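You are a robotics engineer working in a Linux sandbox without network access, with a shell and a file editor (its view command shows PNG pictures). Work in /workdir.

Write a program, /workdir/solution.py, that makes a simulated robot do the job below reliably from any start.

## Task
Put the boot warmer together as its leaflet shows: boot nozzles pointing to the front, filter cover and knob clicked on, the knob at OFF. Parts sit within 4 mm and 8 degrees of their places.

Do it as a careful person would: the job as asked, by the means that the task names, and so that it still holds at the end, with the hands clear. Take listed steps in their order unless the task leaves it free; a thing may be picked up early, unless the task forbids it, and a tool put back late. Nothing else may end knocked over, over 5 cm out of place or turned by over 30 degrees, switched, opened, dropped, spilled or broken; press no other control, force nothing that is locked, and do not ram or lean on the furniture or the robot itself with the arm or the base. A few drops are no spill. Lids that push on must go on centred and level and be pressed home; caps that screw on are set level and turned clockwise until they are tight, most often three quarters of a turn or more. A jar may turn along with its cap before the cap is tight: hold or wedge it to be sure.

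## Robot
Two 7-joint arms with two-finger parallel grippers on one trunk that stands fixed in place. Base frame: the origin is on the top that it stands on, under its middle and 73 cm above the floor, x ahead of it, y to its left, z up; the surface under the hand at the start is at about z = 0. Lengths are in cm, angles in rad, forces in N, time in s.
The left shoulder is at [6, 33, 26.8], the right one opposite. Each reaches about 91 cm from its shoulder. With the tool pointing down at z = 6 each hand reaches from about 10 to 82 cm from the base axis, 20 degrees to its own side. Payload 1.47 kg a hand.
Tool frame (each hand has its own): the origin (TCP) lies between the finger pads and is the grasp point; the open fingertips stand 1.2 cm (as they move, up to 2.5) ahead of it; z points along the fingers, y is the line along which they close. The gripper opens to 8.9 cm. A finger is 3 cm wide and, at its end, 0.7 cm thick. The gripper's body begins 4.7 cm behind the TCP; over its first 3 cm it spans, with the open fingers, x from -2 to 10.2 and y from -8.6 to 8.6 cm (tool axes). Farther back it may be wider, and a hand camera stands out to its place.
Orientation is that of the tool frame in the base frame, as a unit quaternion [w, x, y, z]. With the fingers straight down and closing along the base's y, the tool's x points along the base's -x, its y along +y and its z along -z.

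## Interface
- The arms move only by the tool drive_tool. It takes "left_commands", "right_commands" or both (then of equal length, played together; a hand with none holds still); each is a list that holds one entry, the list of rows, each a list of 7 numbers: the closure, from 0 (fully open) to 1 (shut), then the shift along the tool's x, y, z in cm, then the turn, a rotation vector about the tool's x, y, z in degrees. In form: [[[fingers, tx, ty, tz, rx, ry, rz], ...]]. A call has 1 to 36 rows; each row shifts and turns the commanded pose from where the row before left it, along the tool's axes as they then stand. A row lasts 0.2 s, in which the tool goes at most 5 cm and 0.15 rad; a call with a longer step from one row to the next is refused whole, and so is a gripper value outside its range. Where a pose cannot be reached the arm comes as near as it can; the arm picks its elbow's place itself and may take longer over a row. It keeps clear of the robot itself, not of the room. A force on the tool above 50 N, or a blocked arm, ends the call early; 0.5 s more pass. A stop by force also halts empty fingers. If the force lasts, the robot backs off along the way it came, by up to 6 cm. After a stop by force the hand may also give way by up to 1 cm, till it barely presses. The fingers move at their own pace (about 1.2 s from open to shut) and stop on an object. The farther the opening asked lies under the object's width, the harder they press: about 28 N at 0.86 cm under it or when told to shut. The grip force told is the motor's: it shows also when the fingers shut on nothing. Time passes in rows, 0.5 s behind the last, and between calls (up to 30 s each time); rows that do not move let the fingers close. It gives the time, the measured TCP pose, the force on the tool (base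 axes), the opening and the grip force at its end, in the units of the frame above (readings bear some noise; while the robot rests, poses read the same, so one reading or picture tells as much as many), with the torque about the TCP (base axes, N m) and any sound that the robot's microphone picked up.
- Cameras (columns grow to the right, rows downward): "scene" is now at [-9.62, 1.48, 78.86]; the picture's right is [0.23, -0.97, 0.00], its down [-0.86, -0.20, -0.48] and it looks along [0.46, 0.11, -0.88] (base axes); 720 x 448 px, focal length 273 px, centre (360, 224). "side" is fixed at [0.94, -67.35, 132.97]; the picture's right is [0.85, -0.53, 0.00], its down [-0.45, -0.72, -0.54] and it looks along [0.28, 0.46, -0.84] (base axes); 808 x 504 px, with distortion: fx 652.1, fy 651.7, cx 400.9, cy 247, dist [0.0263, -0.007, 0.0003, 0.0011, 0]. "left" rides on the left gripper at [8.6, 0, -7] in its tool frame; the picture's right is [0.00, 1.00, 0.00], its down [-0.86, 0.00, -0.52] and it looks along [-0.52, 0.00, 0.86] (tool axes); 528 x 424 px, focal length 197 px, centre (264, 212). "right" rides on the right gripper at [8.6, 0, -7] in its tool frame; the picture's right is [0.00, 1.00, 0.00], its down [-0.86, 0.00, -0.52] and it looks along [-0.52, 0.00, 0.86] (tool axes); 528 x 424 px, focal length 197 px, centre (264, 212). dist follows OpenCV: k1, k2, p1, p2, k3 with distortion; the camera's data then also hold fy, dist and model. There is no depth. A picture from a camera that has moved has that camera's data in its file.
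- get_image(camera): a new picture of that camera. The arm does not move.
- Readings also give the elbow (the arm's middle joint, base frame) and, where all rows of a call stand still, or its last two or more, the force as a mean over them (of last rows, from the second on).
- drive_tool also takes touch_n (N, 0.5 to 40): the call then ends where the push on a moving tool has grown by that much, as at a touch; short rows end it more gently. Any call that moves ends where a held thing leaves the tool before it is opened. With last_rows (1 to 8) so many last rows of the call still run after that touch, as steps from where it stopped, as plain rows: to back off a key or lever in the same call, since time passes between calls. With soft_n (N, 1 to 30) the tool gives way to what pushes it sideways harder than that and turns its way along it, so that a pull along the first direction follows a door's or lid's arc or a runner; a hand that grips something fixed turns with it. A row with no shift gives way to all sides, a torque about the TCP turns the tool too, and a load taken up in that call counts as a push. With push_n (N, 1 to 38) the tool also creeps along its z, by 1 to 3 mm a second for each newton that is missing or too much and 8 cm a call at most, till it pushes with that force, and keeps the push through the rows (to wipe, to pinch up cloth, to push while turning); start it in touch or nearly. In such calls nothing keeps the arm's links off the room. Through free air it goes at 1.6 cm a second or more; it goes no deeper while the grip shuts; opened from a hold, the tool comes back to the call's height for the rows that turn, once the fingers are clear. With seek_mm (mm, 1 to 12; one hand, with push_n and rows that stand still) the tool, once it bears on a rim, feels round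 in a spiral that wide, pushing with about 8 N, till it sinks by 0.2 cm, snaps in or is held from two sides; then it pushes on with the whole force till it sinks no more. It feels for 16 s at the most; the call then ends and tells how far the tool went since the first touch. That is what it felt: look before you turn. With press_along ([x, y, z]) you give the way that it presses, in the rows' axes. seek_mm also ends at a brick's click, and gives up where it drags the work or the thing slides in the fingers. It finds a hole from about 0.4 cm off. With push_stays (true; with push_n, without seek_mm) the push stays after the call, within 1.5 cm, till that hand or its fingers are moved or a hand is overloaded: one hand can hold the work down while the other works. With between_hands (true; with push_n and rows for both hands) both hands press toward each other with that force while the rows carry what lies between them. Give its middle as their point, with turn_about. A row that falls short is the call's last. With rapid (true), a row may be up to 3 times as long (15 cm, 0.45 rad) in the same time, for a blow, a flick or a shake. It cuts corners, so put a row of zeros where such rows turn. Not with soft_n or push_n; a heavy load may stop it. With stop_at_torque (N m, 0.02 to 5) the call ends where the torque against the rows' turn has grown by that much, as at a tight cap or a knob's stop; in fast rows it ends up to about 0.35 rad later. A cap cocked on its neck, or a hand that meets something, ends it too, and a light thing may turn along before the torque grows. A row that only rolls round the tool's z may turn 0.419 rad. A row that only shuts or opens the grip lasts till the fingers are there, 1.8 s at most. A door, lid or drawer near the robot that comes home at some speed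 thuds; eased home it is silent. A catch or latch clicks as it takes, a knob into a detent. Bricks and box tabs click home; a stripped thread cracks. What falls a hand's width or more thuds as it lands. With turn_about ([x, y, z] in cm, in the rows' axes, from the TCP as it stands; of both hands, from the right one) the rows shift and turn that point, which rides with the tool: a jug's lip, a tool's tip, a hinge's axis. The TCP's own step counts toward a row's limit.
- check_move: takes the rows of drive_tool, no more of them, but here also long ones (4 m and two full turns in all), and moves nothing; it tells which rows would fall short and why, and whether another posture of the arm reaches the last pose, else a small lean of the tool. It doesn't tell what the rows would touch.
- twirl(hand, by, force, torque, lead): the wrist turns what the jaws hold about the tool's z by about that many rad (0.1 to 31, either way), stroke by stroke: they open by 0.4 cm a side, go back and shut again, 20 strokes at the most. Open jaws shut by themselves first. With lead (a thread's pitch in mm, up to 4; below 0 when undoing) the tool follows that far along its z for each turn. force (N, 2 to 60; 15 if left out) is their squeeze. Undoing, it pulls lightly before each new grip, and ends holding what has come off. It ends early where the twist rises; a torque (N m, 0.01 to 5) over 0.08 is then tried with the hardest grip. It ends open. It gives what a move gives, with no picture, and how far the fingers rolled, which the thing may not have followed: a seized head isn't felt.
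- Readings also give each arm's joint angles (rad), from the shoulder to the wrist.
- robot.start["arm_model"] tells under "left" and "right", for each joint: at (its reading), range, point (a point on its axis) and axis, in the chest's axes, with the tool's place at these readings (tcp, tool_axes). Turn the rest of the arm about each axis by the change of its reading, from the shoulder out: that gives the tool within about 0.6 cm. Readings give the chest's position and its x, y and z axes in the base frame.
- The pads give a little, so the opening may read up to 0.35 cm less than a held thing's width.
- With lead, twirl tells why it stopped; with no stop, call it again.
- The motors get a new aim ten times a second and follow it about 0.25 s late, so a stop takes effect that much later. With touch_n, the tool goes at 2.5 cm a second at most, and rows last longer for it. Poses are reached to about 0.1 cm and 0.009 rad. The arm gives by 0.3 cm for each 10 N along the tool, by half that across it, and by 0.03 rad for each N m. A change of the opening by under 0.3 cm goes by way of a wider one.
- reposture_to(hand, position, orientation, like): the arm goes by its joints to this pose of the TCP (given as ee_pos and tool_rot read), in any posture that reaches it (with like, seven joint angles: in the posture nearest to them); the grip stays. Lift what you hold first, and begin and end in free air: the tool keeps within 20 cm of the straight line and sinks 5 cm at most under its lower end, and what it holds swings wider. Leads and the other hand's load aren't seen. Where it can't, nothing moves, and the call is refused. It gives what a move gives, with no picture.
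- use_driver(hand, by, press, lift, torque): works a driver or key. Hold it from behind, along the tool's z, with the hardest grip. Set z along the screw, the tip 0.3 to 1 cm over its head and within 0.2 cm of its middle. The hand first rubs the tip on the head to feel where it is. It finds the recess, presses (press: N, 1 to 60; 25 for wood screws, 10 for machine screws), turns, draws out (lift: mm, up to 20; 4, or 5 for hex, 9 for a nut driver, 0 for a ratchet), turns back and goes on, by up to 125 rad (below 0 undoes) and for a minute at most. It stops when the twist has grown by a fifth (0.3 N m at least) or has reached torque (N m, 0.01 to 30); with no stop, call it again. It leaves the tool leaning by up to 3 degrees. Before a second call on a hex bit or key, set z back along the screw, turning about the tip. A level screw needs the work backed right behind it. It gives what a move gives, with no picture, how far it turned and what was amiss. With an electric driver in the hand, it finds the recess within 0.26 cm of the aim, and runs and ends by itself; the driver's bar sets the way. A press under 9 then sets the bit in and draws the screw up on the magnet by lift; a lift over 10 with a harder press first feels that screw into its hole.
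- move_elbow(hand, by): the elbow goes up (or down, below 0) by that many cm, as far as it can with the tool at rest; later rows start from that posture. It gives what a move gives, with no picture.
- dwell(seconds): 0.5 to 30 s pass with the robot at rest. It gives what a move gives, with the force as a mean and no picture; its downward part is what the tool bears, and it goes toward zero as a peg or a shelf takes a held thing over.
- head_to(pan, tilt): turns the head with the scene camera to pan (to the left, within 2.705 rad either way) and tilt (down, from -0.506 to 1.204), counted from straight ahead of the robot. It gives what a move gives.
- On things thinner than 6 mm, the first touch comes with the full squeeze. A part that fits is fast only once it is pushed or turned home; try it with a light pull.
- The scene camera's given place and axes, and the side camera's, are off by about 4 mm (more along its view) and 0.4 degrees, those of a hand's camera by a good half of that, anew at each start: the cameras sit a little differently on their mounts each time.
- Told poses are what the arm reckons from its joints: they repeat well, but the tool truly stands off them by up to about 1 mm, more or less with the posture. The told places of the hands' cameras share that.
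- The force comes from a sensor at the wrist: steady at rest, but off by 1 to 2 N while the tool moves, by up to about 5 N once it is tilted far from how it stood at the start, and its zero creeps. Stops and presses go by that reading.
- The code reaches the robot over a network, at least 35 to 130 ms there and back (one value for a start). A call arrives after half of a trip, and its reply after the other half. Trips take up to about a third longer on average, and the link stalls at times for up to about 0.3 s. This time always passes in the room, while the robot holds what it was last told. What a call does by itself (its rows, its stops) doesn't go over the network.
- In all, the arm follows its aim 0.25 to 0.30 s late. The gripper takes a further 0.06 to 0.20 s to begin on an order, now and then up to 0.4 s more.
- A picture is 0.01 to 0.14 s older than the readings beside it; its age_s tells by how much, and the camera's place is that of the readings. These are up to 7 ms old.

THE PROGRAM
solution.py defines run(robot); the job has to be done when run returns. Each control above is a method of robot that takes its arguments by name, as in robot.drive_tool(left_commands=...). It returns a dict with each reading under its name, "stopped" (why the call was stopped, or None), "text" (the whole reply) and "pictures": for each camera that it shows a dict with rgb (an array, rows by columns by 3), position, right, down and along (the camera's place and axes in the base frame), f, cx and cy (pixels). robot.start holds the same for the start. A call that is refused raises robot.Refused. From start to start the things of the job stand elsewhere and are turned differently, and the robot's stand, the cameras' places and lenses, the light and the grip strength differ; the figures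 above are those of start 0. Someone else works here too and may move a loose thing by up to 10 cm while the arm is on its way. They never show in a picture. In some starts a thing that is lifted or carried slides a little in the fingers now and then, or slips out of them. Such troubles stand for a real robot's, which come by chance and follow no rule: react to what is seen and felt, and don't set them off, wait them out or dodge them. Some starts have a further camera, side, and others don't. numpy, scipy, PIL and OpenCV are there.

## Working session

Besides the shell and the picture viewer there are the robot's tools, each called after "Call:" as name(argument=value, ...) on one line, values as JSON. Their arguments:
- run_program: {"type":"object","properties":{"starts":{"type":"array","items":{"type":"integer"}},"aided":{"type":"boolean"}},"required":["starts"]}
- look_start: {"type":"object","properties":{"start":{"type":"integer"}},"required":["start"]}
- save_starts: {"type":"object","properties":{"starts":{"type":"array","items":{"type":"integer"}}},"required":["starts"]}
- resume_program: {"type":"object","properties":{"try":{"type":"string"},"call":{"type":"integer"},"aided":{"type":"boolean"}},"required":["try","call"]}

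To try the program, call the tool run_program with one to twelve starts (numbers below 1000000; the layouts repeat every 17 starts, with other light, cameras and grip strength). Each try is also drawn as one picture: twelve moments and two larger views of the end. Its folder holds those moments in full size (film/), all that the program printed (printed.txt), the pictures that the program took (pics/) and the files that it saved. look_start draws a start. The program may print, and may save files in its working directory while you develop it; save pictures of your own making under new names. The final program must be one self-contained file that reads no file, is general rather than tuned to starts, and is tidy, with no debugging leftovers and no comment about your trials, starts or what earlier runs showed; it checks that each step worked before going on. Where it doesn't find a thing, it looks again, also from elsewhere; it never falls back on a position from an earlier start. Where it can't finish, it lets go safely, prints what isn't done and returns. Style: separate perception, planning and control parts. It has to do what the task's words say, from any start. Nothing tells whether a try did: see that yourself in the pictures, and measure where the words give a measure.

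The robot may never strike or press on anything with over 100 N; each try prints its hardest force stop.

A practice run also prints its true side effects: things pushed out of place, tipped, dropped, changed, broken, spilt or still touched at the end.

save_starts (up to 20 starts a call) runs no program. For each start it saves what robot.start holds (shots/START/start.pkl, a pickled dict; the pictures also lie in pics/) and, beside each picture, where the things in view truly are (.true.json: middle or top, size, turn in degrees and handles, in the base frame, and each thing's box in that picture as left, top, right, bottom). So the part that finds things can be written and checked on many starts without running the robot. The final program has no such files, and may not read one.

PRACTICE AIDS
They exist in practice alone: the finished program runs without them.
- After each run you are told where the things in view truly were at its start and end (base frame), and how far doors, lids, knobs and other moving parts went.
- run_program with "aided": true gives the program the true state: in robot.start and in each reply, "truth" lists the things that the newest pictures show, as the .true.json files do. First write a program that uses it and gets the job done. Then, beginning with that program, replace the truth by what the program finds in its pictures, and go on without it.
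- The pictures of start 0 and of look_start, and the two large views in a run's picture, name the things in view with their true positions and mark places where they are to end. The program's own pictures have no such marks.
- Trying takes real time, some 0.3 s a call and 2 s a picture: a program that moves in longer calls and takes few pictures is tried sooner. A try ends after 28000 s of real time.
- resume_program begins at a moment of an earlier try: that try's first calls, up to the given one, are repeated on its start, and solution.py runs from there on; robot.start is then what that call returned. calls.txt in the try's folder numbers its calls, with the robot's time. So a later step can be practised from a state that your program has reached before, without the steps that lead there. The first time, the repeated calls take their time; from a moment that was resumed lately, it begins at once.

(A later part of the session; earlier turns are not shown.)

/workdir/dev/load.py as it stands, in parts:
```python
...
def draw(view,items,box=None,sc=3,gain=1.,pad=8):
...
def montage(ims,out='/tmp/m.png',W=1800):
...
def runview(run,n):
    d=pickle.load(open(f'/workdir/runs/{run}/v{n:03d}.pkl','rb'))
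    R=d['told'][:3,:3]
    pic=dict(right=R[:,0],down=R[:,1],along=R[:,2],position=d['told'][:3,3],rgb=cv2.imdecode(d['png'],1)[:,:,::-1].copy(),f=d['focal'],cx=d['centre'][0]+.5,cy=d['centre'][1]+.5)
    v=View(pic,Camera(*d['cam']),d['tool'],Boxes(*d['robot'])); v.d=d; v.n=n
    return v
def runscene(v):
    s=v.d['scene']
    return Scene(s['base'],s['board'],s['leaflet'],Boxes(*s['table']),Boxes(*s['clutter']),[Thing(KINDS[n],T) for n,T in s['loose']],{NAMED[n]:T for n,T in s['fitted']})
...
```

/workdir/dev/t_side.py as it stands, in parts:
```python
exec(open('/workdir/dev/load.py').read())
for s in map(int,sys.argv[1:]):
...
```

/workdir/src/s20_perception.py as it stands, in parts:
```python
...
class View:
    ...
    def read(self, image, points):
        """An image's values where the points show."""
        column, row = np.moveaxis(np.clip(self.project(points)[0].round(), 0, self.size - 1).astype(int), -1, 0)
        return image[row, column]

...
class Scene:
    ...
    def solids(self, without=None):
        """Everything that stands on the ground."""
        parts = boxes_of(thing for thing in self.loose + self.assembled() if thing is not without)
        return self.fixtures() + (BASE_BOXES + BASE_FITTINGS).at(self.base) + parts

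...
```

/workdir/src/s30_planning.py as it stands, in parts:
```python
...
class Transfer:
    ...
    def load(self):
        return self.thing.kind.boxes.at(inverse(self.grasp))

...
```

```bash
cd /workdir && sed -n 400,750p src/s20_perception.py
```

```text
        return self.table + BOARD_BOXES.at(self.board)

    @property
    def wall(self):
        """The wall is taken to stand where the table ends."""
        return Boxes([self.table.poses[0] @ shift(self.table.halves[0, 0] + 10, 0, 50)], [(10, 200, 60)])

    def assembled(self, but=None):
        return [Thing(place.kind, self.base @ T) for place, T in self.fitted.items() if place is not but]

    def assembly(self, but):
        """The base and what is on it, leaving out one place."""
        return BASE_BOXES.at(self.base) + boxes_of(self.assembled(but))

    def unfit(self, place):
        """Takes the part in a place, and those on top of it, for loose ones again."""
        if place in self.fitted:
            self.loose.append(Thing(place.kind, self.base @ self.fitted.pop(place)))
        for other in PLACES:
            if other.below is place:
                self.unfit(other)

    def unaccounted(self):
        """The kinds of the parts whose whereabouts aren't known."""
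        known = [thing.kind for thing in self.loose + self.assembled()]
        return [kind for kind, count in STOCK for _ in range(count - known.count(kind))]

    def fixtures(self):
        return COLUMNS + MAST + CRADLES.at(self.board) + LEAFLET_BOXES.at(self.leaflet) + self.clutter

    def solids(self, without=None):
        """Everything that stands on the ground."""
        parts = boxes_of(thing for thing in self.loose + self.assembled() if thing is not without)
        return self.fixtures() + (BASE_BOXES + BASE_FITTINGS).at(self.base) + parts

    def height(self, points):
        """The height of the table, the board or the base under some points."""
        tops = BOARD_BOXES.at(self.board) + BASE_BOXES.at(self.base)
        above = points * [1, 1, 0] + [0, 0, 0.6], points * [1, 1, 0] + [0, 0, 4]
        return BOARD_TOP * (tops.distance(above[0]) < 0) + BASE_TOP * (tops.distance(above[1]) < 0)


def find_clutter(views, scene):
    """Boxes over whatever else lies on the table: spots where no view shows the table's colour or a part's."""
    step = 2.0
    grid = apply(scene.board, ground_grid((-45, 45), (-95, 95), step))
    foreign, count = mosaic(views, grid, lambda view: 1 - view.share("table", *PART_COLOURS[:3]), scene.solids())
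    flat = grid.reshape(-1, 3)
    open_ground = (scene.table.distance(flat - Z) < -0.9) & (BOARD_BOXES.at(scene.board).distance(flat) > 2)
    spots = (foreign > 0.6) & (count > 1) & open_ground.reshape(count.shape)
    labels, _ = ndimage.label(ndimage.binary_dilation(spots))
    spans = [(a.start, a.stop - 1, b.start, b.stop - 1) for k, (a, b) in enumerate(ndimage.find_objects(labels), 1)
             if (spots & (labels == k)).sum() > 1]
    return Boxes.spanning(*[(-45 + step * x0, -45 + step * x1, -95 + step * y0, -95 + step * y1, 0, 7)
                            for x0, x1, y0, y1 in spans]).at(scene.board)


# ---- Loose parts ---------------------------------------------------------------------

class Votes:
    """For each part's colour, a grid of how well the views agree that something of that colour is there."""

    STEP = 0.6

    def __init__(self, views, scene, low, high):
        self.low = np.array(low, float)
        axes = [np.arange(a, b, self.STEP, dtype=np.float32) for a, b in zip(low, high)]
        grid = np.stack(np.meshgrid(*axes, indexing="ij"), -1)
        self.columns = grid[:, :, 0].astype(float)
        points = grid.reshape(-1, 3)
        total, count = np.zeros((len(points), len(PART_COLOURS)), np.float32), np.zeros(len(points), np.float32)
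        for view in views:
            evidence, depth = self._evidence(view, scene)
            pixels, distance = view.project(points)
            seen = np.nonzero(view.frames(pixels, distance))[0]
            column, row = pixels[seen].round().astype(int).T
            free = distance[seen] < depth[row, column] + 0.3
            total[seen[free]] += evidence[row[free], column[free]]
            count[seen[free]] += 1
        self.grids = {colour: (total[:, k] / (count + 0.5)).reshape(grid.shape[:3])
                      for k, colour in enumerate(PART_COLOURS)}

    @staticmethod
    def _evidence(view, scene):
        """For each pixel: whether it shows each colour rather than what is known to lie there, and how far that is."""
        column, row = np.meshgrid(*(np.arange(1, n, 3) - c for n, c in zip(view.size, view.centre)))
        rays = np.stack([column, row, np.full(row.shape, view.focal)], -1).reshape(-1, 3) / view.focal
        layers = [scene.table, BOARD_BOXES.at(scene.board) + CRADLES.at(scene.board), BASE_BOXES.at(scene.base),
                  view.robot + (COLUMNS + MAST + LEAFLET_BOXES.at(scene.leaflet)).grown(0.2) + scene.clutter
                  + boxes_of(scene.loose + scene.assembled())]
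        depths = np.array([boxes.depth(view.eye, rays @ view.pose[:3, :3].T) for boxes in layers] + [0 * rays[:, 0] + 1e3])
        table, wood, dark, grey, white = (view.likeness(name) for name in ("table", "wood", "dark", "grey", "white"))
        known = np.zeros_like(table)
        anything = np.maximum.reduce([table, wood, grey, white])
        for k, likeness in enumerate((table, wood, dark, anything, anything)):
            there = cv2.dilate((depths.argmin(0) == k).reshape(row.shape).astype(np.uint8), np.ones((2, 2), np.uint8))
            known = np.maximum(known, likeness * cv2.resize(there, tuple(view.size), interpolation=cv2.INTER_NEAREST))
        own = np.stack([grey, np.maximum(white, 0.4 * grey), view.likeness("teal"), view.likeness("orange")], -1)
        evidence = (own - known[..., None]) / (np.maximum(own.max(2), known) + 0.05)[..., None]
        evidence[..., 1] = np.where(known > 0.5 * grey, evidence[..., 1], np.maximum(evidence[..., 1], 0))
        depth = cv2.resize(depths.min(0).reshape(row.shape), tuple(view.size), interpolation=cv2.INTER_NEAREST)
        return np.where(evidence < 0, 2 * evidence, evidence), depth

    def fill(self, kind, attitude, positions):
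        """The mean vote over a part's skin, for one attitude at many positions. Tops show their colour best."""
        grid, skin = self.grids[kind.colour], apply(attitude, kind.skin)
        on_top = kind.boxes.at(attitude).distance(skin + 0.4 * Z) > 0
        weights = np.where(on_top, 1, 0.5 * (skin[:, 2] > skin[:, 2].min() + 0.5) * (kind.colour != "white"))
        cells = np.rint((positions[:, None] + skin[weights > 0] - self.low) / self.STEP).astype(np.int32)
        votes = grid[tuple(np.clip(cells[..., k], 0, grid.shape[k] - 1) for k in range(3))]
        return votes @ weights[weights > 0] / weights.sum()

    def positions(self, colour, scene, highest):
        """The points of the ground, up to some height, over which something of that colour may be."""
        columns = self.columns.reshape(-1, 3)
        ground = scene.height(columns).reshape(*self.columns.shape[:2], 1)
        over = self.low[2] + self.STEP * np.arange(self.grids[colour].shape[2]) - ground
        votes = ndimage.uniform_filter(self.grids[colour], (3, 3, 1) if colour == "grey" else (2, 2, 1))
        peaks = np.where((over > 1) & (ground <= highest), votes, -1).max(2)
        peaks[((scene.table.distance(columns - 2 * Z) > 0) | (scene.wall.distance(columns) < 3)).reshape(peaks.shape)] = -1
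        lowest = max(min(0.3, 0.6 * peaks.max()), np.sort(peaks, None)[-min(1800, peaks.size)])
        spots = self.columns[ndimage.binary_dilation(peaks > lowest)]
        levels = [np.c_[spots[:, :2], scene.height(spots + offset)] for offset in (0 * X, 2 * X, -2 * X, 2 * Y, -2 * Y)]
        positions = np.unique(np.concatenate(levels).round(2), axis=0)
        return positions[positions[:, 2] <= highest]

    def guesses(self, kind, attitudes, positions, solids, count):
        """The poses that the votes favour: at some places, and a few at each."""
        fills = np.array([self.fill(kind, attitude, positions) for attitude in attitudes])
        alike = (np.array(attitudes)[:, None] @ np.array(kind.symmetries))[..., :3, :3]
        chosen, tries = [], np.zeros(len(positions))
        while len(chosen) < count and fills.size and fills.max() > 0.05:
            a, p = np.unravel_index(fills.argmax(), fills.shape)
            near = np.linalg.norm(positions - positions[p], axis=1) < 2.5
            T = shift(*positions[p]) @ attitudes[a]
            if kind.boxes.clearance(T[None], solids, 1)[0] > -1.0:
                chosen.append((fills[a, p], T))
                tries[near] += 1
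            else:
                near = np.linalg.norm(positions - positions[p], axis=1) < 1.3
            fills[np.ix_(np.einsum("asij,ij->as", alike, alike[a, 0]).max(1) > 2.85, near)] = -1
            fills[:, tries >= 3] = -1
        return chosen


def headings_of(kind, rest):
    """A way of resting at each heading, leaving out those that look alike."""
    attitudes, step = [], 5 if kind.boxes.halves.max() > 6 else 10
    for yaw in range(0, 360, step):
        T = turn(Z, yaw) @ rest
        alike = (T @ np.array(kind.symmetries))[:, :3, :3]
        if not any(np.einsum("sij,ij->s", alike, known[:3, :3]).max() > 2.995 for known in attitudes):
            attitudes.append(T)
    return attitudes


def leanings_of(kind):
    """Ways of resting with one side propped up."""
    tilted = [turn(axis, angle) @ rest for rest in kind.rests for axis in (X, Y) for angle in (-40, -20, 20, 40)]
    return [shift(0, 0, -apply(T, kind.shape.vertices)[:, 2].min()) @ shift(*-apply(T, kind.shape.middle)) @ T
            for T in (shift(*-apply(T, kind.shape.middle)) @ T for T in tilted)]


def tracers_for(kind, T, views, blockers, count=6):
    """Tracers in the views that show a part best."""
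    points = apply(T, kind.skin[::7])
    blockers = blockers.near(points.mean(0), 40)
    worth = [view.sees(points, blockers).mean() / np.linalg.norm(view.eye - points.mean(0)) for view in views]
    return [Tracer(kind.shape, views[k], blockers, kind.colour)
            for k in np.argsort(worth)[::-1][:count] if worth[k] > 0]


def settled(kind, T, scene):
    """The pose next to T in which a part rests flat on the ground."""
    downs = np.array([-(rest @ S)[2, :3] for rest in kind.rests for S in kind.symmetries])
    T = aligned(T, downs[(downs @ T[2, :3]).argmin()], -Z, kind.shape.middle)
    ground = scene.height(apply(T, kind.mass_centre)[None])[0]
    return shift(z=ground - apply(T, kind.shape.vertices)[:, 2].min()) @ T


def fit_loose(kind, guess, views, scene, without=None, reaches=(3, 2, 1.5)):
    """A loose part's fit. It is taken to rest flat unless the pictures speak clearly against that."""
    tracers = tracers_for(kind, guess, views, scene.solids(without).grown(-0.1))
    if not tracers:
        return Fit(guess, 0, 0)
    free = fit(tracers, guess, stiffness((1, 1, 0.5), (8, 8, 15)), reaches + (1.5,))
    flat = fit(tracers, settled(kind, free.pose, scene), stiffness((1, 1, 0.02), (0.2, 0.2, 15)), (3, 2, 1.5))
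    skin = apply(free.pose, kind.skin)
    ground = scene.height(skin)
    sunk = (skin[:, 2] - np.minimum(ground, BOARD_TOP)).min() < -0.4
    free.doubt = free.points if sunk else 10 if np.ptp(ground) else 0.15 * flat.points + 15
    return max(flat, free, key=lambda found: found.merit)


def polish(kind, T, views, scene, without=None):
    """The best fit around a pose: outlines can mislead by a wall's width, or about which end is which."""
    tracers = tracers_for(kind, T, views, scene.solids(without).grown(-0.1), 4)
    if not tracers:
        return Fit(T, 0, 0)
    middle, sizes = kind.shape.middle, np.ptp(kind.shape.vertices, axis=0)
    length = np.eye(3)[sizes.argmax()]
    changes = [shift(*d * axis) for axis in np.eye(3) for d in (-0.6, 0.6)] + [turn(X, 180), turn(Y, 180), pose()]
    changes += [shift(*d * length) for d in (-2.2, -1.3, 1.3, 2.2)] + [turn(length, a) for a in (-30, -14, 14, 30)]
    guesses = [T @ shift(*middle) @ change @ shift(*-middle) for change in changes]
    guesses.append(settled(kind, aligned(T, Z, Z, middle), scene))

    def appeal(found):
        return found.merit + 0.08 * found.points * (found.pose[2, 2] > 0.9)

    rough = sorted((fit(tracers, guess, stiffness((1, 1, 0.5), (8, 8, 15)), (4, 3, 2, 1.5)) for guess in guesses), key=appeal)
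    best = max((fit_loose(kind, guess, views, scene, without) for guess in (T, rough[-1].pose, rough[-2].pose)), key=appeal)
    return oriented(kind, best, T, views, scene.solids(without))


def redness(points, views, blockers):
    """How much redder than the others each of a grid's points looks, the nearest views counting most."""
    total, weight = np.zeros(points.shape[:2]), np.full(points.shape[:2], 1e-12)
    for view in views:
        seen = view.sees(points.reshape(-1, 3), blockers).reshape(total.shape)
        if seen.mean() > 0.5:
            red, green, _ = np.moveaxis(np.log(sample(view.sharp, view.project(points)[0]) + 4), -1, 0)
            worth = seen / np.linalg.norm(view.eye - points[0, 0]) ** 3
            total, weight = total + worth * (red - green - np.median((red - green)[seen])), weight + worth
    return total / weight


def pointer_of(T, views, blockers):
    """The angle about the knob's axis at which the red bar on its top points, or None."""
    views = [view for view in views if unit(view.eye - T[:3, 3]) @ T[:3, 2] > 0.3]
    strip = ground_grid((0.4, 1.21), (-0.4, 0.41), 0.05, 1.95)
    spokes = np.array([apply(T @ turn(Z, angle), strip[:, 8]) for angle in range(0, 360, 3)])
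    profile = ndimage.gaussian_filter1d(redness(spokes, views, blockers).mean(1), 2, mode="wrap")
    if profile.max() < 0.04:
        return None
    rough = 3.0 * profile.argmax()
    red = redness(apply(T @ turn(Z, rough), strip), views, blockers)
    red = np.maximum(red - 0.35 * red.max(1).mean(), 0) + 1e-9
    ridge, weight = (red * strip[..., 1]).sum(1) / red.sum(1), red.sum(1) / red.sum(1).mean()
    line = np.c_[np.ones(len(ridge)), strip[:, 0, 0]]
    through_axis = (min(np.linalg.norm(view.eye - T[:3, 3]) for view in views) / 40) ** 2
    _, slope = np.linalg.solve((line.T * weight) @ line + np.diag([through_axis, 0]), line.T @ (weight * ridge))
    return rough + np.degrees(np.arctan(slope))


def oriented(kind, found, reference, views, blockers):
    """Settles what outlines leave open: the knob goes by its pointer, a symmetric part by the reference."""
    T = kind.nearest_twin(found.pose, reference)
    angle = pointer_of(T, views, blockers) if kind is KNOB else None
    return replace(found, pose=T if angle is None else T @ turn(Z, angle))


def find_parts(views, scene, wanted, low, high, thorough=False):
    """Searches a region for the wanted kinds of parts, adds its finds to the scene, and gives what is still wanted.

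    A thorough search also takes in the top of the base, and parts that lean on something.
    """
    votes, wanted, candidates = Votes(views, scene, low, high), list(wanted), []
    solids = scene.solids()
    tall = solids[solids.poses[:, 2, 3] > 2.5]
    for kind in dict.fromkeys(wanted):
        positions = votes.positions(kind.colour, scene, 10 if thorough else 2)
        count = 3 * wanted.count(kind) + 6
        guesses = [guess for rest in kind.rests + (leanings_of(kind) if thorough else [])
                   for guess in votes.guesses(kind, headings_of(kind, rest), positions, tall, count)]
        for _, guess in sorted(guesses, key=lambda pair: -pair[0])[:count * (6 if thorough else 3)]:
            tracers = tracers_for(kind, guess, views, solids.grown(-0.1), 4)
            if tracers:
                candidates.append((kind, fit(tracers, guess, stiffness((1, 1, 0.5), (6, 6, 15)), (4, 3, 2, 1.5))))
    for kind, found in sorted(candidates, key=lambda pair: -pair[1].merit):
        free = kind.boxes.clearance(found.pose[None], boxes_of(scene.loose) + tall, 1)[0] > -0.6
        if kind in wanted and free and found.quality > 0.22:
            found = polish(kind, found.pose, views, scene)
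            if found.quality > SURE and votes.fill(kind, found.pose, np.zeros((1, 3)))[0] > 0.05:
                scene.loose.append(Thing(kind, found.pose))
                wanted.remove(kind)
    return wanted


# ---- Keeping track ---------------------------------------------------------------------

def in_sight(thing, views, blockers):
    points = apply(thing.pose, thing.kind.skin[::5])
    return any(np.linalg.norm(view.eye - thing.middle) < 55 and view.sees(points, blockers).mean() > 0.75 for view in views)


def missing_from(views, scene, things):
    """Which of some loose things aren't where the views should show them."""
    return [thing for thing in things if in_sight(thing, views, scene.solids(thing))
            and fit_loose(thing.kind, thing.pose, views, scene, thing).quality < FAIR]


def confirmed(thing, views, scene):
    """A loose thing's pose by some new views, or None if it isn't where it was.

    Views from one side can mislead about depth, so they overrule an inspection only if they speak clearly against it.
    """
    kind = thing.kind
    found = polish(kind, thing.pose, views, scene, thing)
    distance, angle = separation(found.pose, thing.pose, kind.shape.middle)
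    change = max(distance / 0.8, angle / (25 if kind is KNOB else 10))
    tracers = tracers_for(kind, thing.pose, views, scene.solids(thing).grown(-0.1))
    if thing.inspected and tracers and (change > 0.4 or found.quality < SURE):
        unmoved = fit(tracers, thing.pose, stiffness(0.03, 0.3), (3, 2, 1.5))
        if unmoved.quality > max(LIKELY, 0.55 * found.quality):
            return unmoved.pose
    return found.pose if found.quality > SURE and change < 1 else None


def fit_held(kind, guess, views, blockers):
    """A part between the fingers of the first view's hand: it may have slid along the pads, or turned on them."""
    tracers = [Tracer(kind.shape, view, blockers.near(guess[:3, 3], 30), kind.colour) for view in views]
    belief = stiffness((0.5, 0.15, 0.5), (2, 8, 2), views[0].tool[:3, :3])
    pads = views[0].tool @ shift(z=1.5)
    angles = (0, -12, 12) if len(views) == 1 else (0, -7, 7, -15, 15, -25, 25)
    slips = [shift(x, 0, z) @ turn(Y, angle) for x in (0, -0.6, 0.6) for z in (0, -0.6, 0.6, 1.3) for angle in angles]
    fits = [fit(tracers, pads @ slip @ inverse(pads) @ guess, belief, (5, 3, 2, 1.5, 1.5)) for slip in slips]

    def appeal(found):
        distance, angle = separation(found.pose, guess, kind.shape.middle)
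        slip = (distance + angle / 12) / len(views) ** 2
        strays = sum(tracer.strays(found.pose) for tracer in tracers)
        return found.merit - 0.6 * strays - found.points * (0.03 * slip + 0.1 * min(slip, 0.6))

    return oriented(kind, max(fits, key=appeal), guess, views, Boxes())


def fit_standing(kind, guess, views, blockers):
    """A part that has been put in its place, or nearly. One view can't tell its height well, several can."""
    tracers = [Tracer(kind.shape, view, blockers, kind.colour) for view in views]
    heights, play = ((0, 0.5, 1.0), 0.2) if len(views) > 1 else ((0,), 0.03)
    fits = [fit(tracers, shift(z=z) @ guess, stiffness((0.2, 0.2, play), 1.5), (4, 3, 2, 1.5, 1.5)) for z in heights]
    return oriented(kind, max(fits, key=lambda found: found.merit), guess, views, blockers)


def follow_base(views, scene, load=Boxes()):
    """The base where it was last seen, or a little off."""
    blockers = (boxes_of(scene.loose + scene.assembled()) + load).grown(0.15)
    tracers = [Tracer(BASE, view, blockers, "grey") for view in views]
    belief = stiffness((0.3, 0.3, 0.03), (0.05, 0.05, 1.5))
    found = fit(tracers, scene.base, belief)
    if found.quality > 0.55 or found.points < 60:
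        return found
    around = [fit(tracers, scene.base @ shift(x, y), belief) for x, y in itertools.product((-0.7, 0, 0.7), repeat=2)]
    best = max(around, key=lambda other: other.merit)
    return best if best.quality > found.quality + 0.1 else found
```

```bash
cd /workdir && cat src/s10_models.py; cat dev/load.py
```

```text
# ======================================================================================
# Models: the parts, the base, the things around them, and the hand
# ======================================================================================

PLUG = 2.2  # length of every square plug
BASE_TOP = 7.0
BOARD_TOP = 1.2


@dataclass(eq=False)
class Kind:
    """A kind of part. Its frame has the origin at the foot, and the base's axes once it is fitted.

    A grip is (closing axis, width, drawback, points of the part that may lie between the pads, the best first).
    """
    name: str
    colour: str
    shape: Shape
    boxes: Boxes
    symmetries: list
    grips: list
    mass_centre: tuple
    skin: np.ndarray = field(init=False)
    rests: list = field(init=False)

    def __post_init__(self):
        self.skin = self.boxes.grown(-0.15).surface(0.9)
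        self.rests = self._resting_poses()

    def nearest_twin(self, T, reference):
        """Of the poses that look like T, the one turned least from the reference."""
        return max((T @ S for S in self.symmetries), key=lambda twin: np.sum(twin[:3, :3] * reference[:3, :3]))

    def _resting_poses(self):
        """The poses in which the part can lie on level ground, its middle over the origin."""
        vertices, rests = self.shape.vertices, []
        hull = ConvexHull(vertices)
        planes = hull.equations[np.unique(hull.equations.round(2), axis=0, return_index=True)[1]]
        for plane in sorted(planes, key=lambda p: p[2]):
            down = plane[:3]
            T = turn(X, 180) if down[2] > 0.999 else aligned(pose(), down, -Z, (0, 0, 0))
            foot = apply(T, vertices[vertices @ down + plane[3] > -0.06])[:, :2]
            margin = -(ConvexHull(foot, qhull_options="QJ").equations @ [*apply(T, self.mass_centre)[:2], 1]).max()
            known = any((R @ S)[2, :3] @ -down > 0.95 for R in rests for S in self.symmetries)
            if margin > 0.15 and not known:
                x, y, _ = apply(T, self.shape.middle)
                rests.append(shift(-x, -y, -apply(T, vertices)[:, 2].min()) @ T)
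        return rests


def row_of(count, pitch, along, middle, u, v):
    return [(np.array(middle) + along * pitch * (i - (count - 1) / 2), u, v) for i in range(count)]


def plug_rings(half):
    return [(0, half - 0.08, half - 0.08, 0.12), (0.15, half, half, 0.12), (PLUG, half, half, 0.12)]


def spins(count):
    return [turn(Z, 360 * k / count) for k in range(count)]


def tube(name, colour, half, plug, length):
    wall, mouth, floor = half - 0.03, plug + 0.14, plug + 0.04
    shape = Shape(plug_rings(plug) + [(PLUG, wall, wall, 0.4), (length, wall, wall, 0.4),
                                      (length, mouth, mouth, 0.05), (length - PLUG - 0.2, floor, floor, 0.05)],
                  creases=(3, 4, 5, 6))
    points = [(0, 0, length - depth) for depth in (2.4, 1.5, 3.6, 4.8, 6.0, 7.0)]
    return Kind(name, colour, shape,
                Boxes.spanning((-half, half, -half, half, PLUG, length), (-plug, plug, -plug, plug, 0, PLUG)),
                spins(4), [(X, 2 * half, 0, points), (Y, 2 * half, 0, points)], (0, 0, length / 2))


BOOT_TUBE = tube("boot tube", "grey", 2.1, 1.69, 10.8)
GLOVE_TUBE = tube("glove tube", "teal", 1.5, 1.1, 9.6)
PADDLE = Kind(
    "glove paddle", "teal",
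    Shape(plug_rings(1.1) + [(PLUG, 1.5, 1.5, 0.3), (2.75, 1.5, 1.5, 0.3), (4.8, 0.9, 2.6, 0.85),
                             (8.0, 0.9, 2.6, 0.85), (9.0, 0.8, 2.1, 0.75), (9.5, 0.52, 1.07, 0.45)],
          creases=(3,), steps=4,
          patches=[p for s in (1, -1) for p in row_of(4, 0.8, Z, (s * 0.91, 0, 6.4), (0, s * 1.4, 0), (0, 0, 0.16))]),
    Boxes.spanning((-0.9, 0.9, -2.6, 2.6, 4.2, 8.7), (-0.8, 0.8, -1.8, 1.8, 8.7, 9.5),
                   (-1.4, 1.4, -1.7, 1.7, PLUG, 4.2), (-1.1, 1.1, -1.1, 1.1, 0, PLUG)),
    spins(2),
    [(X, 1.8, 0, [(0, 0, 6.6), (0, 0, 7.6)]), (Y, 5.2, 1, [(0, 0, 6.4), (0, 0, 7.2), (0, 0, 5.6)]),
     (X, 2.2, 3, [(0, 0, 0.6)]), (Y, 2.2, 3, [(0, 0, 0.6)])],
    (0, 0, 4.9))
NOZZLE = Kind(
    "boot nozzle", "orange",
    Shape(plug_rings(1.69) + [(PLUG, 2.1, 2.1, 0.3), (3.46, 2.1, 2.1, 0.3), (4.6, 4.46, 2.3, 2.2, -1.6),
                              (5.72, 4.7, 2.3, 2.25, -1.95), (6.52, 4.44, 2.06, 2.0, -1.78),
                              (7.0, 3.3, 1.22, 1.1, -1.83)],
          creases=(3,), steps=5, patches=row_of(5, 1.1, X, (-1.84, 0, 7.01), (0.2, 0, 0), (0, 0.7, 0))),
    Boxes.spanning((-5.2, 2.0, -2.3, 2.3, 4.1, 7.0), (-6.6, 2.8, -1.5, 1.5, 4.4, 6.7),
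                   (-2.1, 2.1, -2.1, 2.1, PLUG, 4.1), (-1.7, 1.7, -1.7, 1.7, 0, PLUG)),
    spins(1),
    [(Y, 4.6, 0, [(-0.5, 0, 4.7), (-0.5, 0, 5.4), (-1.8, 0, 5.2), (-3.0, 0, 5.2)]), (Z, 7.0, 2, [(-0.3, 0, 3.5)])],
    (-1.0, 0, 4.1))
FILTER = Kind(
    "air filter", "white",
    Shape([(0, 0.7, 3.3, 0.07), (5, 0.7, 3.3, 0.07)], creases=(0, 1),
          patches=[p for s in (1, -1) for p in row_of(7, 0.8, Y, (s * 0.71, 0, 2.5), (0, s * 0.28, 0), (0, 0, 1.9))]),
    Boxes.spanning((-0.7, 0.7, -3.3, 3.3, 0, 5)),
    spins(2) + [shift(z=5) @ turn(axis, 180) for axis in (X, Y)],
    [(X, 1.4, 0, [(0, y, z) for y in (0, 1.5, -1.5) for z in (4.65, 0.35)] + [(0, y, 2.5) for y in (2.3, -2.3)]),
     (Y, 6.6, 1, [(0, 0, z) for z in (4.4, 0.6, 3.5, 1.5, 2.5)]), (Z, 5.0, 1, [(0, y, 2.5) for y in (0, 2, -2)])],
    (0, 0, 2.5))
COVER = Kind(
    "filter cover", "orange",
    Shape([(1.9, 1.12, 3.8, 0.02), (0, 1.12, 3.8, 0.02), (0, 1.5, 4.1, 0.28), (2.0, 1.5, 4.1, 0.28),
           (2.2, 1.3, 3.9, 0.15)],
          creases=(1, 2), patches=row_of(7, 0.9, Y, (0, 0, 2.21), (0.8, 0, 0), (0, 0.2, 0))),
    Boxes.spanning((-1.5, 1.5, -4.1, 4.1, 0, 2.2)),
    spins(2),
    [(X, 3.0, 0, [(0, y, 1.2) for y in (0, 1.5, -1.5, 3, -3)]), (Y, 8.2, 2, [(0, 0, 1.2)]),
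     (Z, 2.2, 1, [(0, y, 1.1) for y in (0, 3, -3)])],
    (0, 0, 1.3))
KNOB = Kind(
    "timer knob", "white",
    Shape([(z, r, r, r) for z, r in ((1.2, 0.4), (0, 0.4), (0, 1.7), (0.4, 1.7), (0.42, 1.44), (1.9, 1.44))],
          creases=(1, 4, 5), steps=5),
    Boxes([turn(Z, a) @ shift(z=0.95) for a in (0, 45, 90, 135)], [(1.45, 0.6, 0.95)] * 4),
    spins(24),
    [(turn(Z, a)[:3, 0], 3.1, 0, [(0, 0, 1.05)]) for a in range(0, 180, 15)],
    (0, 0, 0.9))
TROUGH = Kind(
    "drip trough", "grey",
    Shape([(0, 2.17, 8.97, 0.4), (2.4, 2.2, 9.0, 0.4), (2.4, 1.93, 8.73, 0.2), (0.3, 1.9, 8.7, 0.2)],
          creases=(1, 2, 3)),
    Boxes.spanning((-2.2, 2.2, -9, 9, 0, 2.4)),
    spins(2),
    [(X, 4.4, 0, [(0, y, z) for y in (0, 2, -2, 4, -4, 6.5, -6.5) for z in (1.85, 1.2)]),
     (Z, 2.4, 1, [(0, y, 1.2) for y in (0, 4, -4)])],
    (0, 0, 1.0))
STOCK = [(NOZZLE, 2), (COVER, 1), (PADDLE, 2), (GLOVE_TUBE, 2), (FILTER, 1), (KNOB, 1), (TROUGH, 1), (BOOT_TUBE, 4)]

# The base's frame lies under its middle: x toward its back, y to the left as seen from its front.
BOOT_SOCKETS = [(6.6, 5.2), (6.6, -5.2)]
GLOVE_SOCKETS = [(1.0, 12.2), (1.0, -12.2)]
FILTER_SLOT, KNOB_PIN, TROUGH_RECESS = (-0.5, 4.2), (-0.5, -5.2), (-6.8, 0.0)
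BASE = Shape([(0, 10, 15, 1.2), (BASE_TOP, 10, 15, 1.2)], creases=(1,), steps=4,
             patches=[((*at, BASE_TOP), (a, 0, 0), (0, b, 0)) for at, a, b in
                      [(s, 1.74, 1.74) for s in BOOT_SOCKETS] + [(s, 1.14, 1.14) for s in GLOVE_SOCKETS]
                      + [(TROUGH_RECESS, 2.29, 9.09)]])
BASE_BOXES = Boxes.spanning((-10, 10, -15, 15, 0, BASE_TOP))
BASE_FITTINGS = Boxes.spanning((-1.6, 0.6, 0.5, 7.9, 7, 7.4), (-0.9, -0.1, -5.6, -4.8, 7, 8.1))


@dataclass(eq=False)
class Place:
    """Where a part ends, in the base's frame.

    It slides the last stretch down into or over what holds it. Below the height rim, no rim can stop it any more.
    """
    name: str
    kind: Kind
    pose: np.ndarray
    slide: float = PLUG
    rim: float = 1.2
    below: "Place" = None
    clicks: bool = False

    @property
    def turns(self):
        """The ways round in which the part is right: the knob has its pointer to show OFF."""
        return [pose()] if self.kind is KNOB else self.kind.symmetries


def plugged_into_base(name, kind, sockets):
    return [Place(f"{side} {name}", kind, shift(*at, BASE_TOP - PLUG)) for side, at in zip(HANDS, sockets)]


def plugged_into_tubes(name, kind, tubes):
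    return [Place(f"{side} {name}", kind, tube.pose @ shift(z=tube.kind.shape.vertices[:, 2].max() - PLUG), below=tube)
            for side, tube in zip(HANDS, tubes)]


LOWER_TUBES = plugged_into_base("lower boot tube", BOOT_TUBE, BOOT_SOCKETS)
UPPER_TUBES = plugged_into_tubes("upper boot tube", BOOT_TUBE, LOWER_TUBES)
GLOVE_TUBES = plugged_into_base("glove tube", GLOVE_TUBE, GLOVE_SOCKETS)
PLACES = [  # in the leaflet's order
    Place("air filter", FILTER, shift(*FILTER_SLOT, BASE_TOP - 3.45), slide=3.85, rim=2.1),
    Place("filter cover", COVER, shift(*FILTER_SLOT, BASE_TOP), slide=1.55, rim=0.3, clicks=True),
    Place("knob", KNOB, shift(*KNOB_PIN, BASE_TOP), slide=1.1, rim=0.4, clicks=True),
    Place("drip trough", TROUGH, shift(*TROUGH_RECESS, BASE_TOP - 1.0), slide=1.0, rim=0.4),
    *LOWER_TUBES,
    *UPPER_TUBES,
    *plugged_into_tubes("boot nozzle", NOZZLE, UPPER_TUBES),
    *GLOVE_TUBES,
    *plugged_into_tubes("glove paddle", PADDLE, GLOVE_TUBES),
]

BOARD = Shape([(0, 16.5, 44, 0.05), (BOARD_TOP, 16.5, 44, 0.05)])
BOARD_BOXES = Boxes.spanning((-16.5, 16.5, -44, 44, 0, BOARD_TOP))
CRADLES = Boxes([shift(x, side * y, 2.0) for side in (1, -1) for x, y in ((1.1, 22.5), (1.1, 30.5), (2.1, 39.0))],
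                [(half, half, 0.8) for _ in range(2) for half in (1.7, 1.7, 2.3)])

# The leaflet is a panel that leans back on a stand. Its frame lies under the panel's lower edge.
LEAFLET_PANEL = shift(z=0.6) @ turn(Y, 30)
LEAFLET = Shape([(0, 0.1, 21, 0.02), (30, 0.1, 21, 0.02)], creases=(1,))
LEAFLET_BOXES = (Boxes.spanning((-0.1, 0.5, -21, 21, 0, 30)).at(LEAFLET_PANEL)
                 + Boxes.spanning((0, 19.3, -21, 21, 0, 0.6), (6, 19.3, -19, 19, 0, 9), (12, 19.3, -19, 19, 9, 20)))

# The robot's own fixed parts: the columns of the arms and the camera mast between them.
COLUMNS = Boxes([shift(6, y, z) @ turn(Z, a) for y in (33, -33) for z in (13, 0.6) for a in (0, 45, 90, 135)],
                [half for _ in range(2) for half in [(4.9, 2.1, 13)] * 4 + [(6.3, 2.6, 0.6)] * 4])
MAST = (Boxes.spanning((-5, 5, -5, 5, 0, 6), (-12, 6, -4, 4, 6, 13))
        + Boxes.spanning((-2, 2, -2, 2, 0, 75)).at(shift(z=12) @ turn(Y, -14)))

OPEN_GAP = 8.89
CAMERA_MOUNT = pose(Rotation.from_matrix(np.array([[0, 1, 0], [-0.8557, 0, -0.5175], [-0.5175, 0, 0.8557]]).T)
                    .as_matrix(), (8.6, 0, -7))


def fingertip(gap):
    """How far the fingertips stand ahead of the TCP; the fingers swing on links 5.5 cm long."""
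    return np.sqrt(5.5 ** 2 - (gap / 2 - 0.9) ** 2) - 3.0


def finger_boxes(gap):
    tip, g = fingertip(gap), gap / 2
    steps = [(1.6, 0.75, 0.7, 0), (1.6, 1.25, 3.6, 0.7), (1.5, 2.4, 5.0, 3.6), (1.5, 3.7, 7.0, 5.0)]
    return Boxes.spanning(*[(-half, half, s * g, s * (g + thick), tip - a, tip - b)
                            for s in (1, -1) for half, thick, a, b in steps])


def palm_boxes(gap):
    wide = max(gap / 2 + 3.9, 5.0)
    return (Boxes.spanning((-1.5, 1.5, -wide, wide, -9.5, -4.7), (-2.1, 2.1, -4, 4, -7.7, -4.7),
                           (-3.2, 3.2, -5, 5, -11, -7.7), (-3.9, 3.9, -4.3, 4.3, -15, -11))
            + Boxes.spanning((-1.5, 1.5, -1.5, 1.5, -3.3, -0.1)).at(CAMERA_MOUNT)
            + Boxes.spanning((-0.6, 0.6, -0.6, 0.6, 0, 9)).at(shift(9, 0, -9) @ turn(Y, -135)))


def hand_boxes(gap):
    return finger_boxes(gap) + palm_boxes(gap)

import pickle,sys,json,glob,time,os
_SRC=sorted(glob.glob('/workdir/src/s*.py'))
for _f in _SRC: exec(compile(open(_f).read(),_f,'exec'))
np.set_printoptions(precision=2,suppress=True,linewidth=200)
def start(s): return pickle.load(open(f'/workdir/shots/{s}/start.pkl','rb'))
def survey(s): return pickle.load(open(f'/workdir/data/survey{s}.pkl','rb'))
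KINDS={k.name:k for k,_ in STOCK}
def upright_truth(truth):
    out=[]
    for t in truth:
        k=KINDS.get(t['name'])
        if k and t['tilt']==0:
            T=turn(Z,t['yaw']+90); T[:3,3]=np.array(t['centre'])-T[:3,:3]@k.shape.middle; out.append((k,T))
    return out
def base_y(truth): return [t['centre'][1] for t in truth if t['name']=='boot warmer base'][0]
def views_of(d):
    chest=pose(None,(0.01,0.01,26.8)); arms={h:Arm(d['arm_model'][h],chest) for h in HANDS}; cams={h:Camera() for h in HANDS}; out=[]
    for sh in d['shots']:
        B=Boxes()
        for h,(T,q,g) in sh['state'].items():
            B=B+(arms[h].boxes(q)[5:]+hand_boxes(g).grown(0.1)[:12].at(T) if h==sh['hand'] else arms[h].boxes(q)+hand_boxes(g).at(T))
        v=View(sh['pic'],cams[sh['hand']],sh['state'][sh['hand']][0],B); v.tag=sh['tag']; v.hand=sh['hand']; out.append(v)
    return out,cams
def draw(view,items,box=None,sc=3,gain=1.,pad=8):
    im=cv2.resize(np.clip(view.rgb[:,:,::-1]*gain,0,255).astype(np.uint8),None,fx=sc,fy=sc,interpolation=cv2.INTER_CUBIC); pts=[]
    for shape,T,occ in items:
        P,uv,n,ty=outline(shape,T,view,occ)
        for u,k in zip(uv,ty):
            cv2.circle(im,tuple(int(round(v*4)) for v in (u+0.5)*sc-0.5),4,[(0,255,0),(255,0,255),(0,255,255)][k],-1,cv2.LINE_AA,2); pts.append(u)
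    if box is None and pts:
        pts=np.array(pts); box=[*np.maximum(pts.min(0)-pad,0),*(pts.max(0)+pad)]
    if box is not None:
        x0,y0,x1,y1=[int(v*sc) for v in box]; im=im[y0:y1,x0:x1]
    return im
def wire(im,v,B,sc,col=(0,255,0)):
    for c in B.corners():
        uv,z=v.project(c)
        if z.min()<1: continue
        for i in range(8):
            for b in(1,2,4):
                if not i&b: cv2.line(im,tuple(int(x) for x in (uv[i]+.5)*sc),tuple(int(x) for x in (uv[i|b]+.5)*sc),col,1,cv2.LINE_AA)
def montage(ims,out='/tmp/m.png',W=1800):
    rows=[];cur=[];w=0
    for i in ims:
        i=i[:,:W]
        if w+i.shape[1]>W: rows.append(cur);cur=[];w=0
        cur.append(i); w+=i.shape[1]
    rows.append(cur); R=[]
    for r in rows:
        H=max(i.shape[0] for i in r); x=np.hstack([cv2.copyMakeBorder(i,0,H-i.shape[0],0,0,0) for i in r]); R.append(cv2.copyMakeBorder(x,0,2,0,W-x.shape[1],0))
    cv2.imwrite(out,np.vstack(R))
def calibrated(s):
    d=survey(s); V,cams=views_of(d); c=pickle.load(open('/workdir/data/calib.pkl','rb'))[s]
    for h in HANDS: cams[h].correction,cams[h].table=c['cams'][h]
    return d,V,cams,c['base'],c['board']
def scene_of(s):
    d,V,cams,base,board=calibrated(s); l,tp,th,cp,ch=pickle.load(open('/workdir/data/scenes.pkl','rb'))[s]
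    return d,V,Scene(base,board,l,Boxes(tp,th),Boxes(cp,ch))
def full_scene(s):
    P,base,board,leaflet,t,c=pickle.load(open(f'/workdir/data/parts{s}.pkl','rb'))
    return Scene(base,board,leaflet,Boxes(*t),Boxes(*c),[Thing(KINDS[n],T) for n,T in P])
def arms_of(s):
    st=start(s); return {h:Arm(st['arm_model'][h],pose(np.array(st['chest axes']).T,st['chest position'])) for h in HANDS}
NAMED={p.name:p for p in PLACES}
def runview(run,n):
    d=pickle.load(open(f'/workdir/runs/{run}/v{n:03d}.pkl','rb'))
    R=d['told'][:3,:3]
    pic=dict(right=R[:,0],down=R[:,1],along=R[:,2],position=d['told'][:3,3],rgb=cv2.imdecode(d['png'],1)[:,:,::-1].copy(),f=d['focal'],cx=d['centre'][0]+.5,cy=d['centre'][1]+.5)
    v=View(pic,Camera(*d['cam']),d['tool'],Boxes(*d['robot'])); v.d=d; v.n=n
    return v
def runscene(v):
    s=v.d['scene']
    return Scene(s['base'],s['board'],s['leaflet'],Boxes(*s['table']),Boxes(*s['clutter']),[Thing(KINDS[n],T) for n,T in s['loose']],{NAMED[n]:T for n,T in s['fitted']})
def survey_views(run,count=20):
    V=[runview(run,n) for n in range(count)]; cams={}
    for v in V[::-1]: v.camera=cams.setdefault(v.d['side'],Camera(pose(),v.camera.table))
    return V,cams
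```

```bash
cd /workdir && cat > dev/show.py <<'EOF'
# usage: show.py RUN v1 v2 ...  [box=x0,y0,x1,y1] [sc=2] [wire=1]
exec(open('/workdir/dev/load.py').read())
run=sys.argv[1]; opt=dict(a.split('=') for a in sys.argv[2:] if '=' in a); ims=[]
for n in [int(a) for a in sys.argv[2:] if '=' not in a]:
    v=runview(run,n); sc=float(opt.get('sc',1.1)); s=runscene(v) if v.d['scene'] else None
    box=[int(x) for x in opt['box'].split(',')] if 'box' in opt else [0,0,*v.size]
    items=[(t.kind.shape,t.pose,s.solids(t)) for t in s.loose] if s and opt.get('lines','1')=='1' else []
    im=draw(v,items,box,sc,float(opt.get('gain',1)))
    cv2.putText(im,f'v{n}',(4,16),0,0.6,(0,255,255),2); ims.append(im)
montage(ims)
EOF
python dev/show.py 015_start45 28 32 33 42 43 47 lines=0
```

```text
(no output)
```

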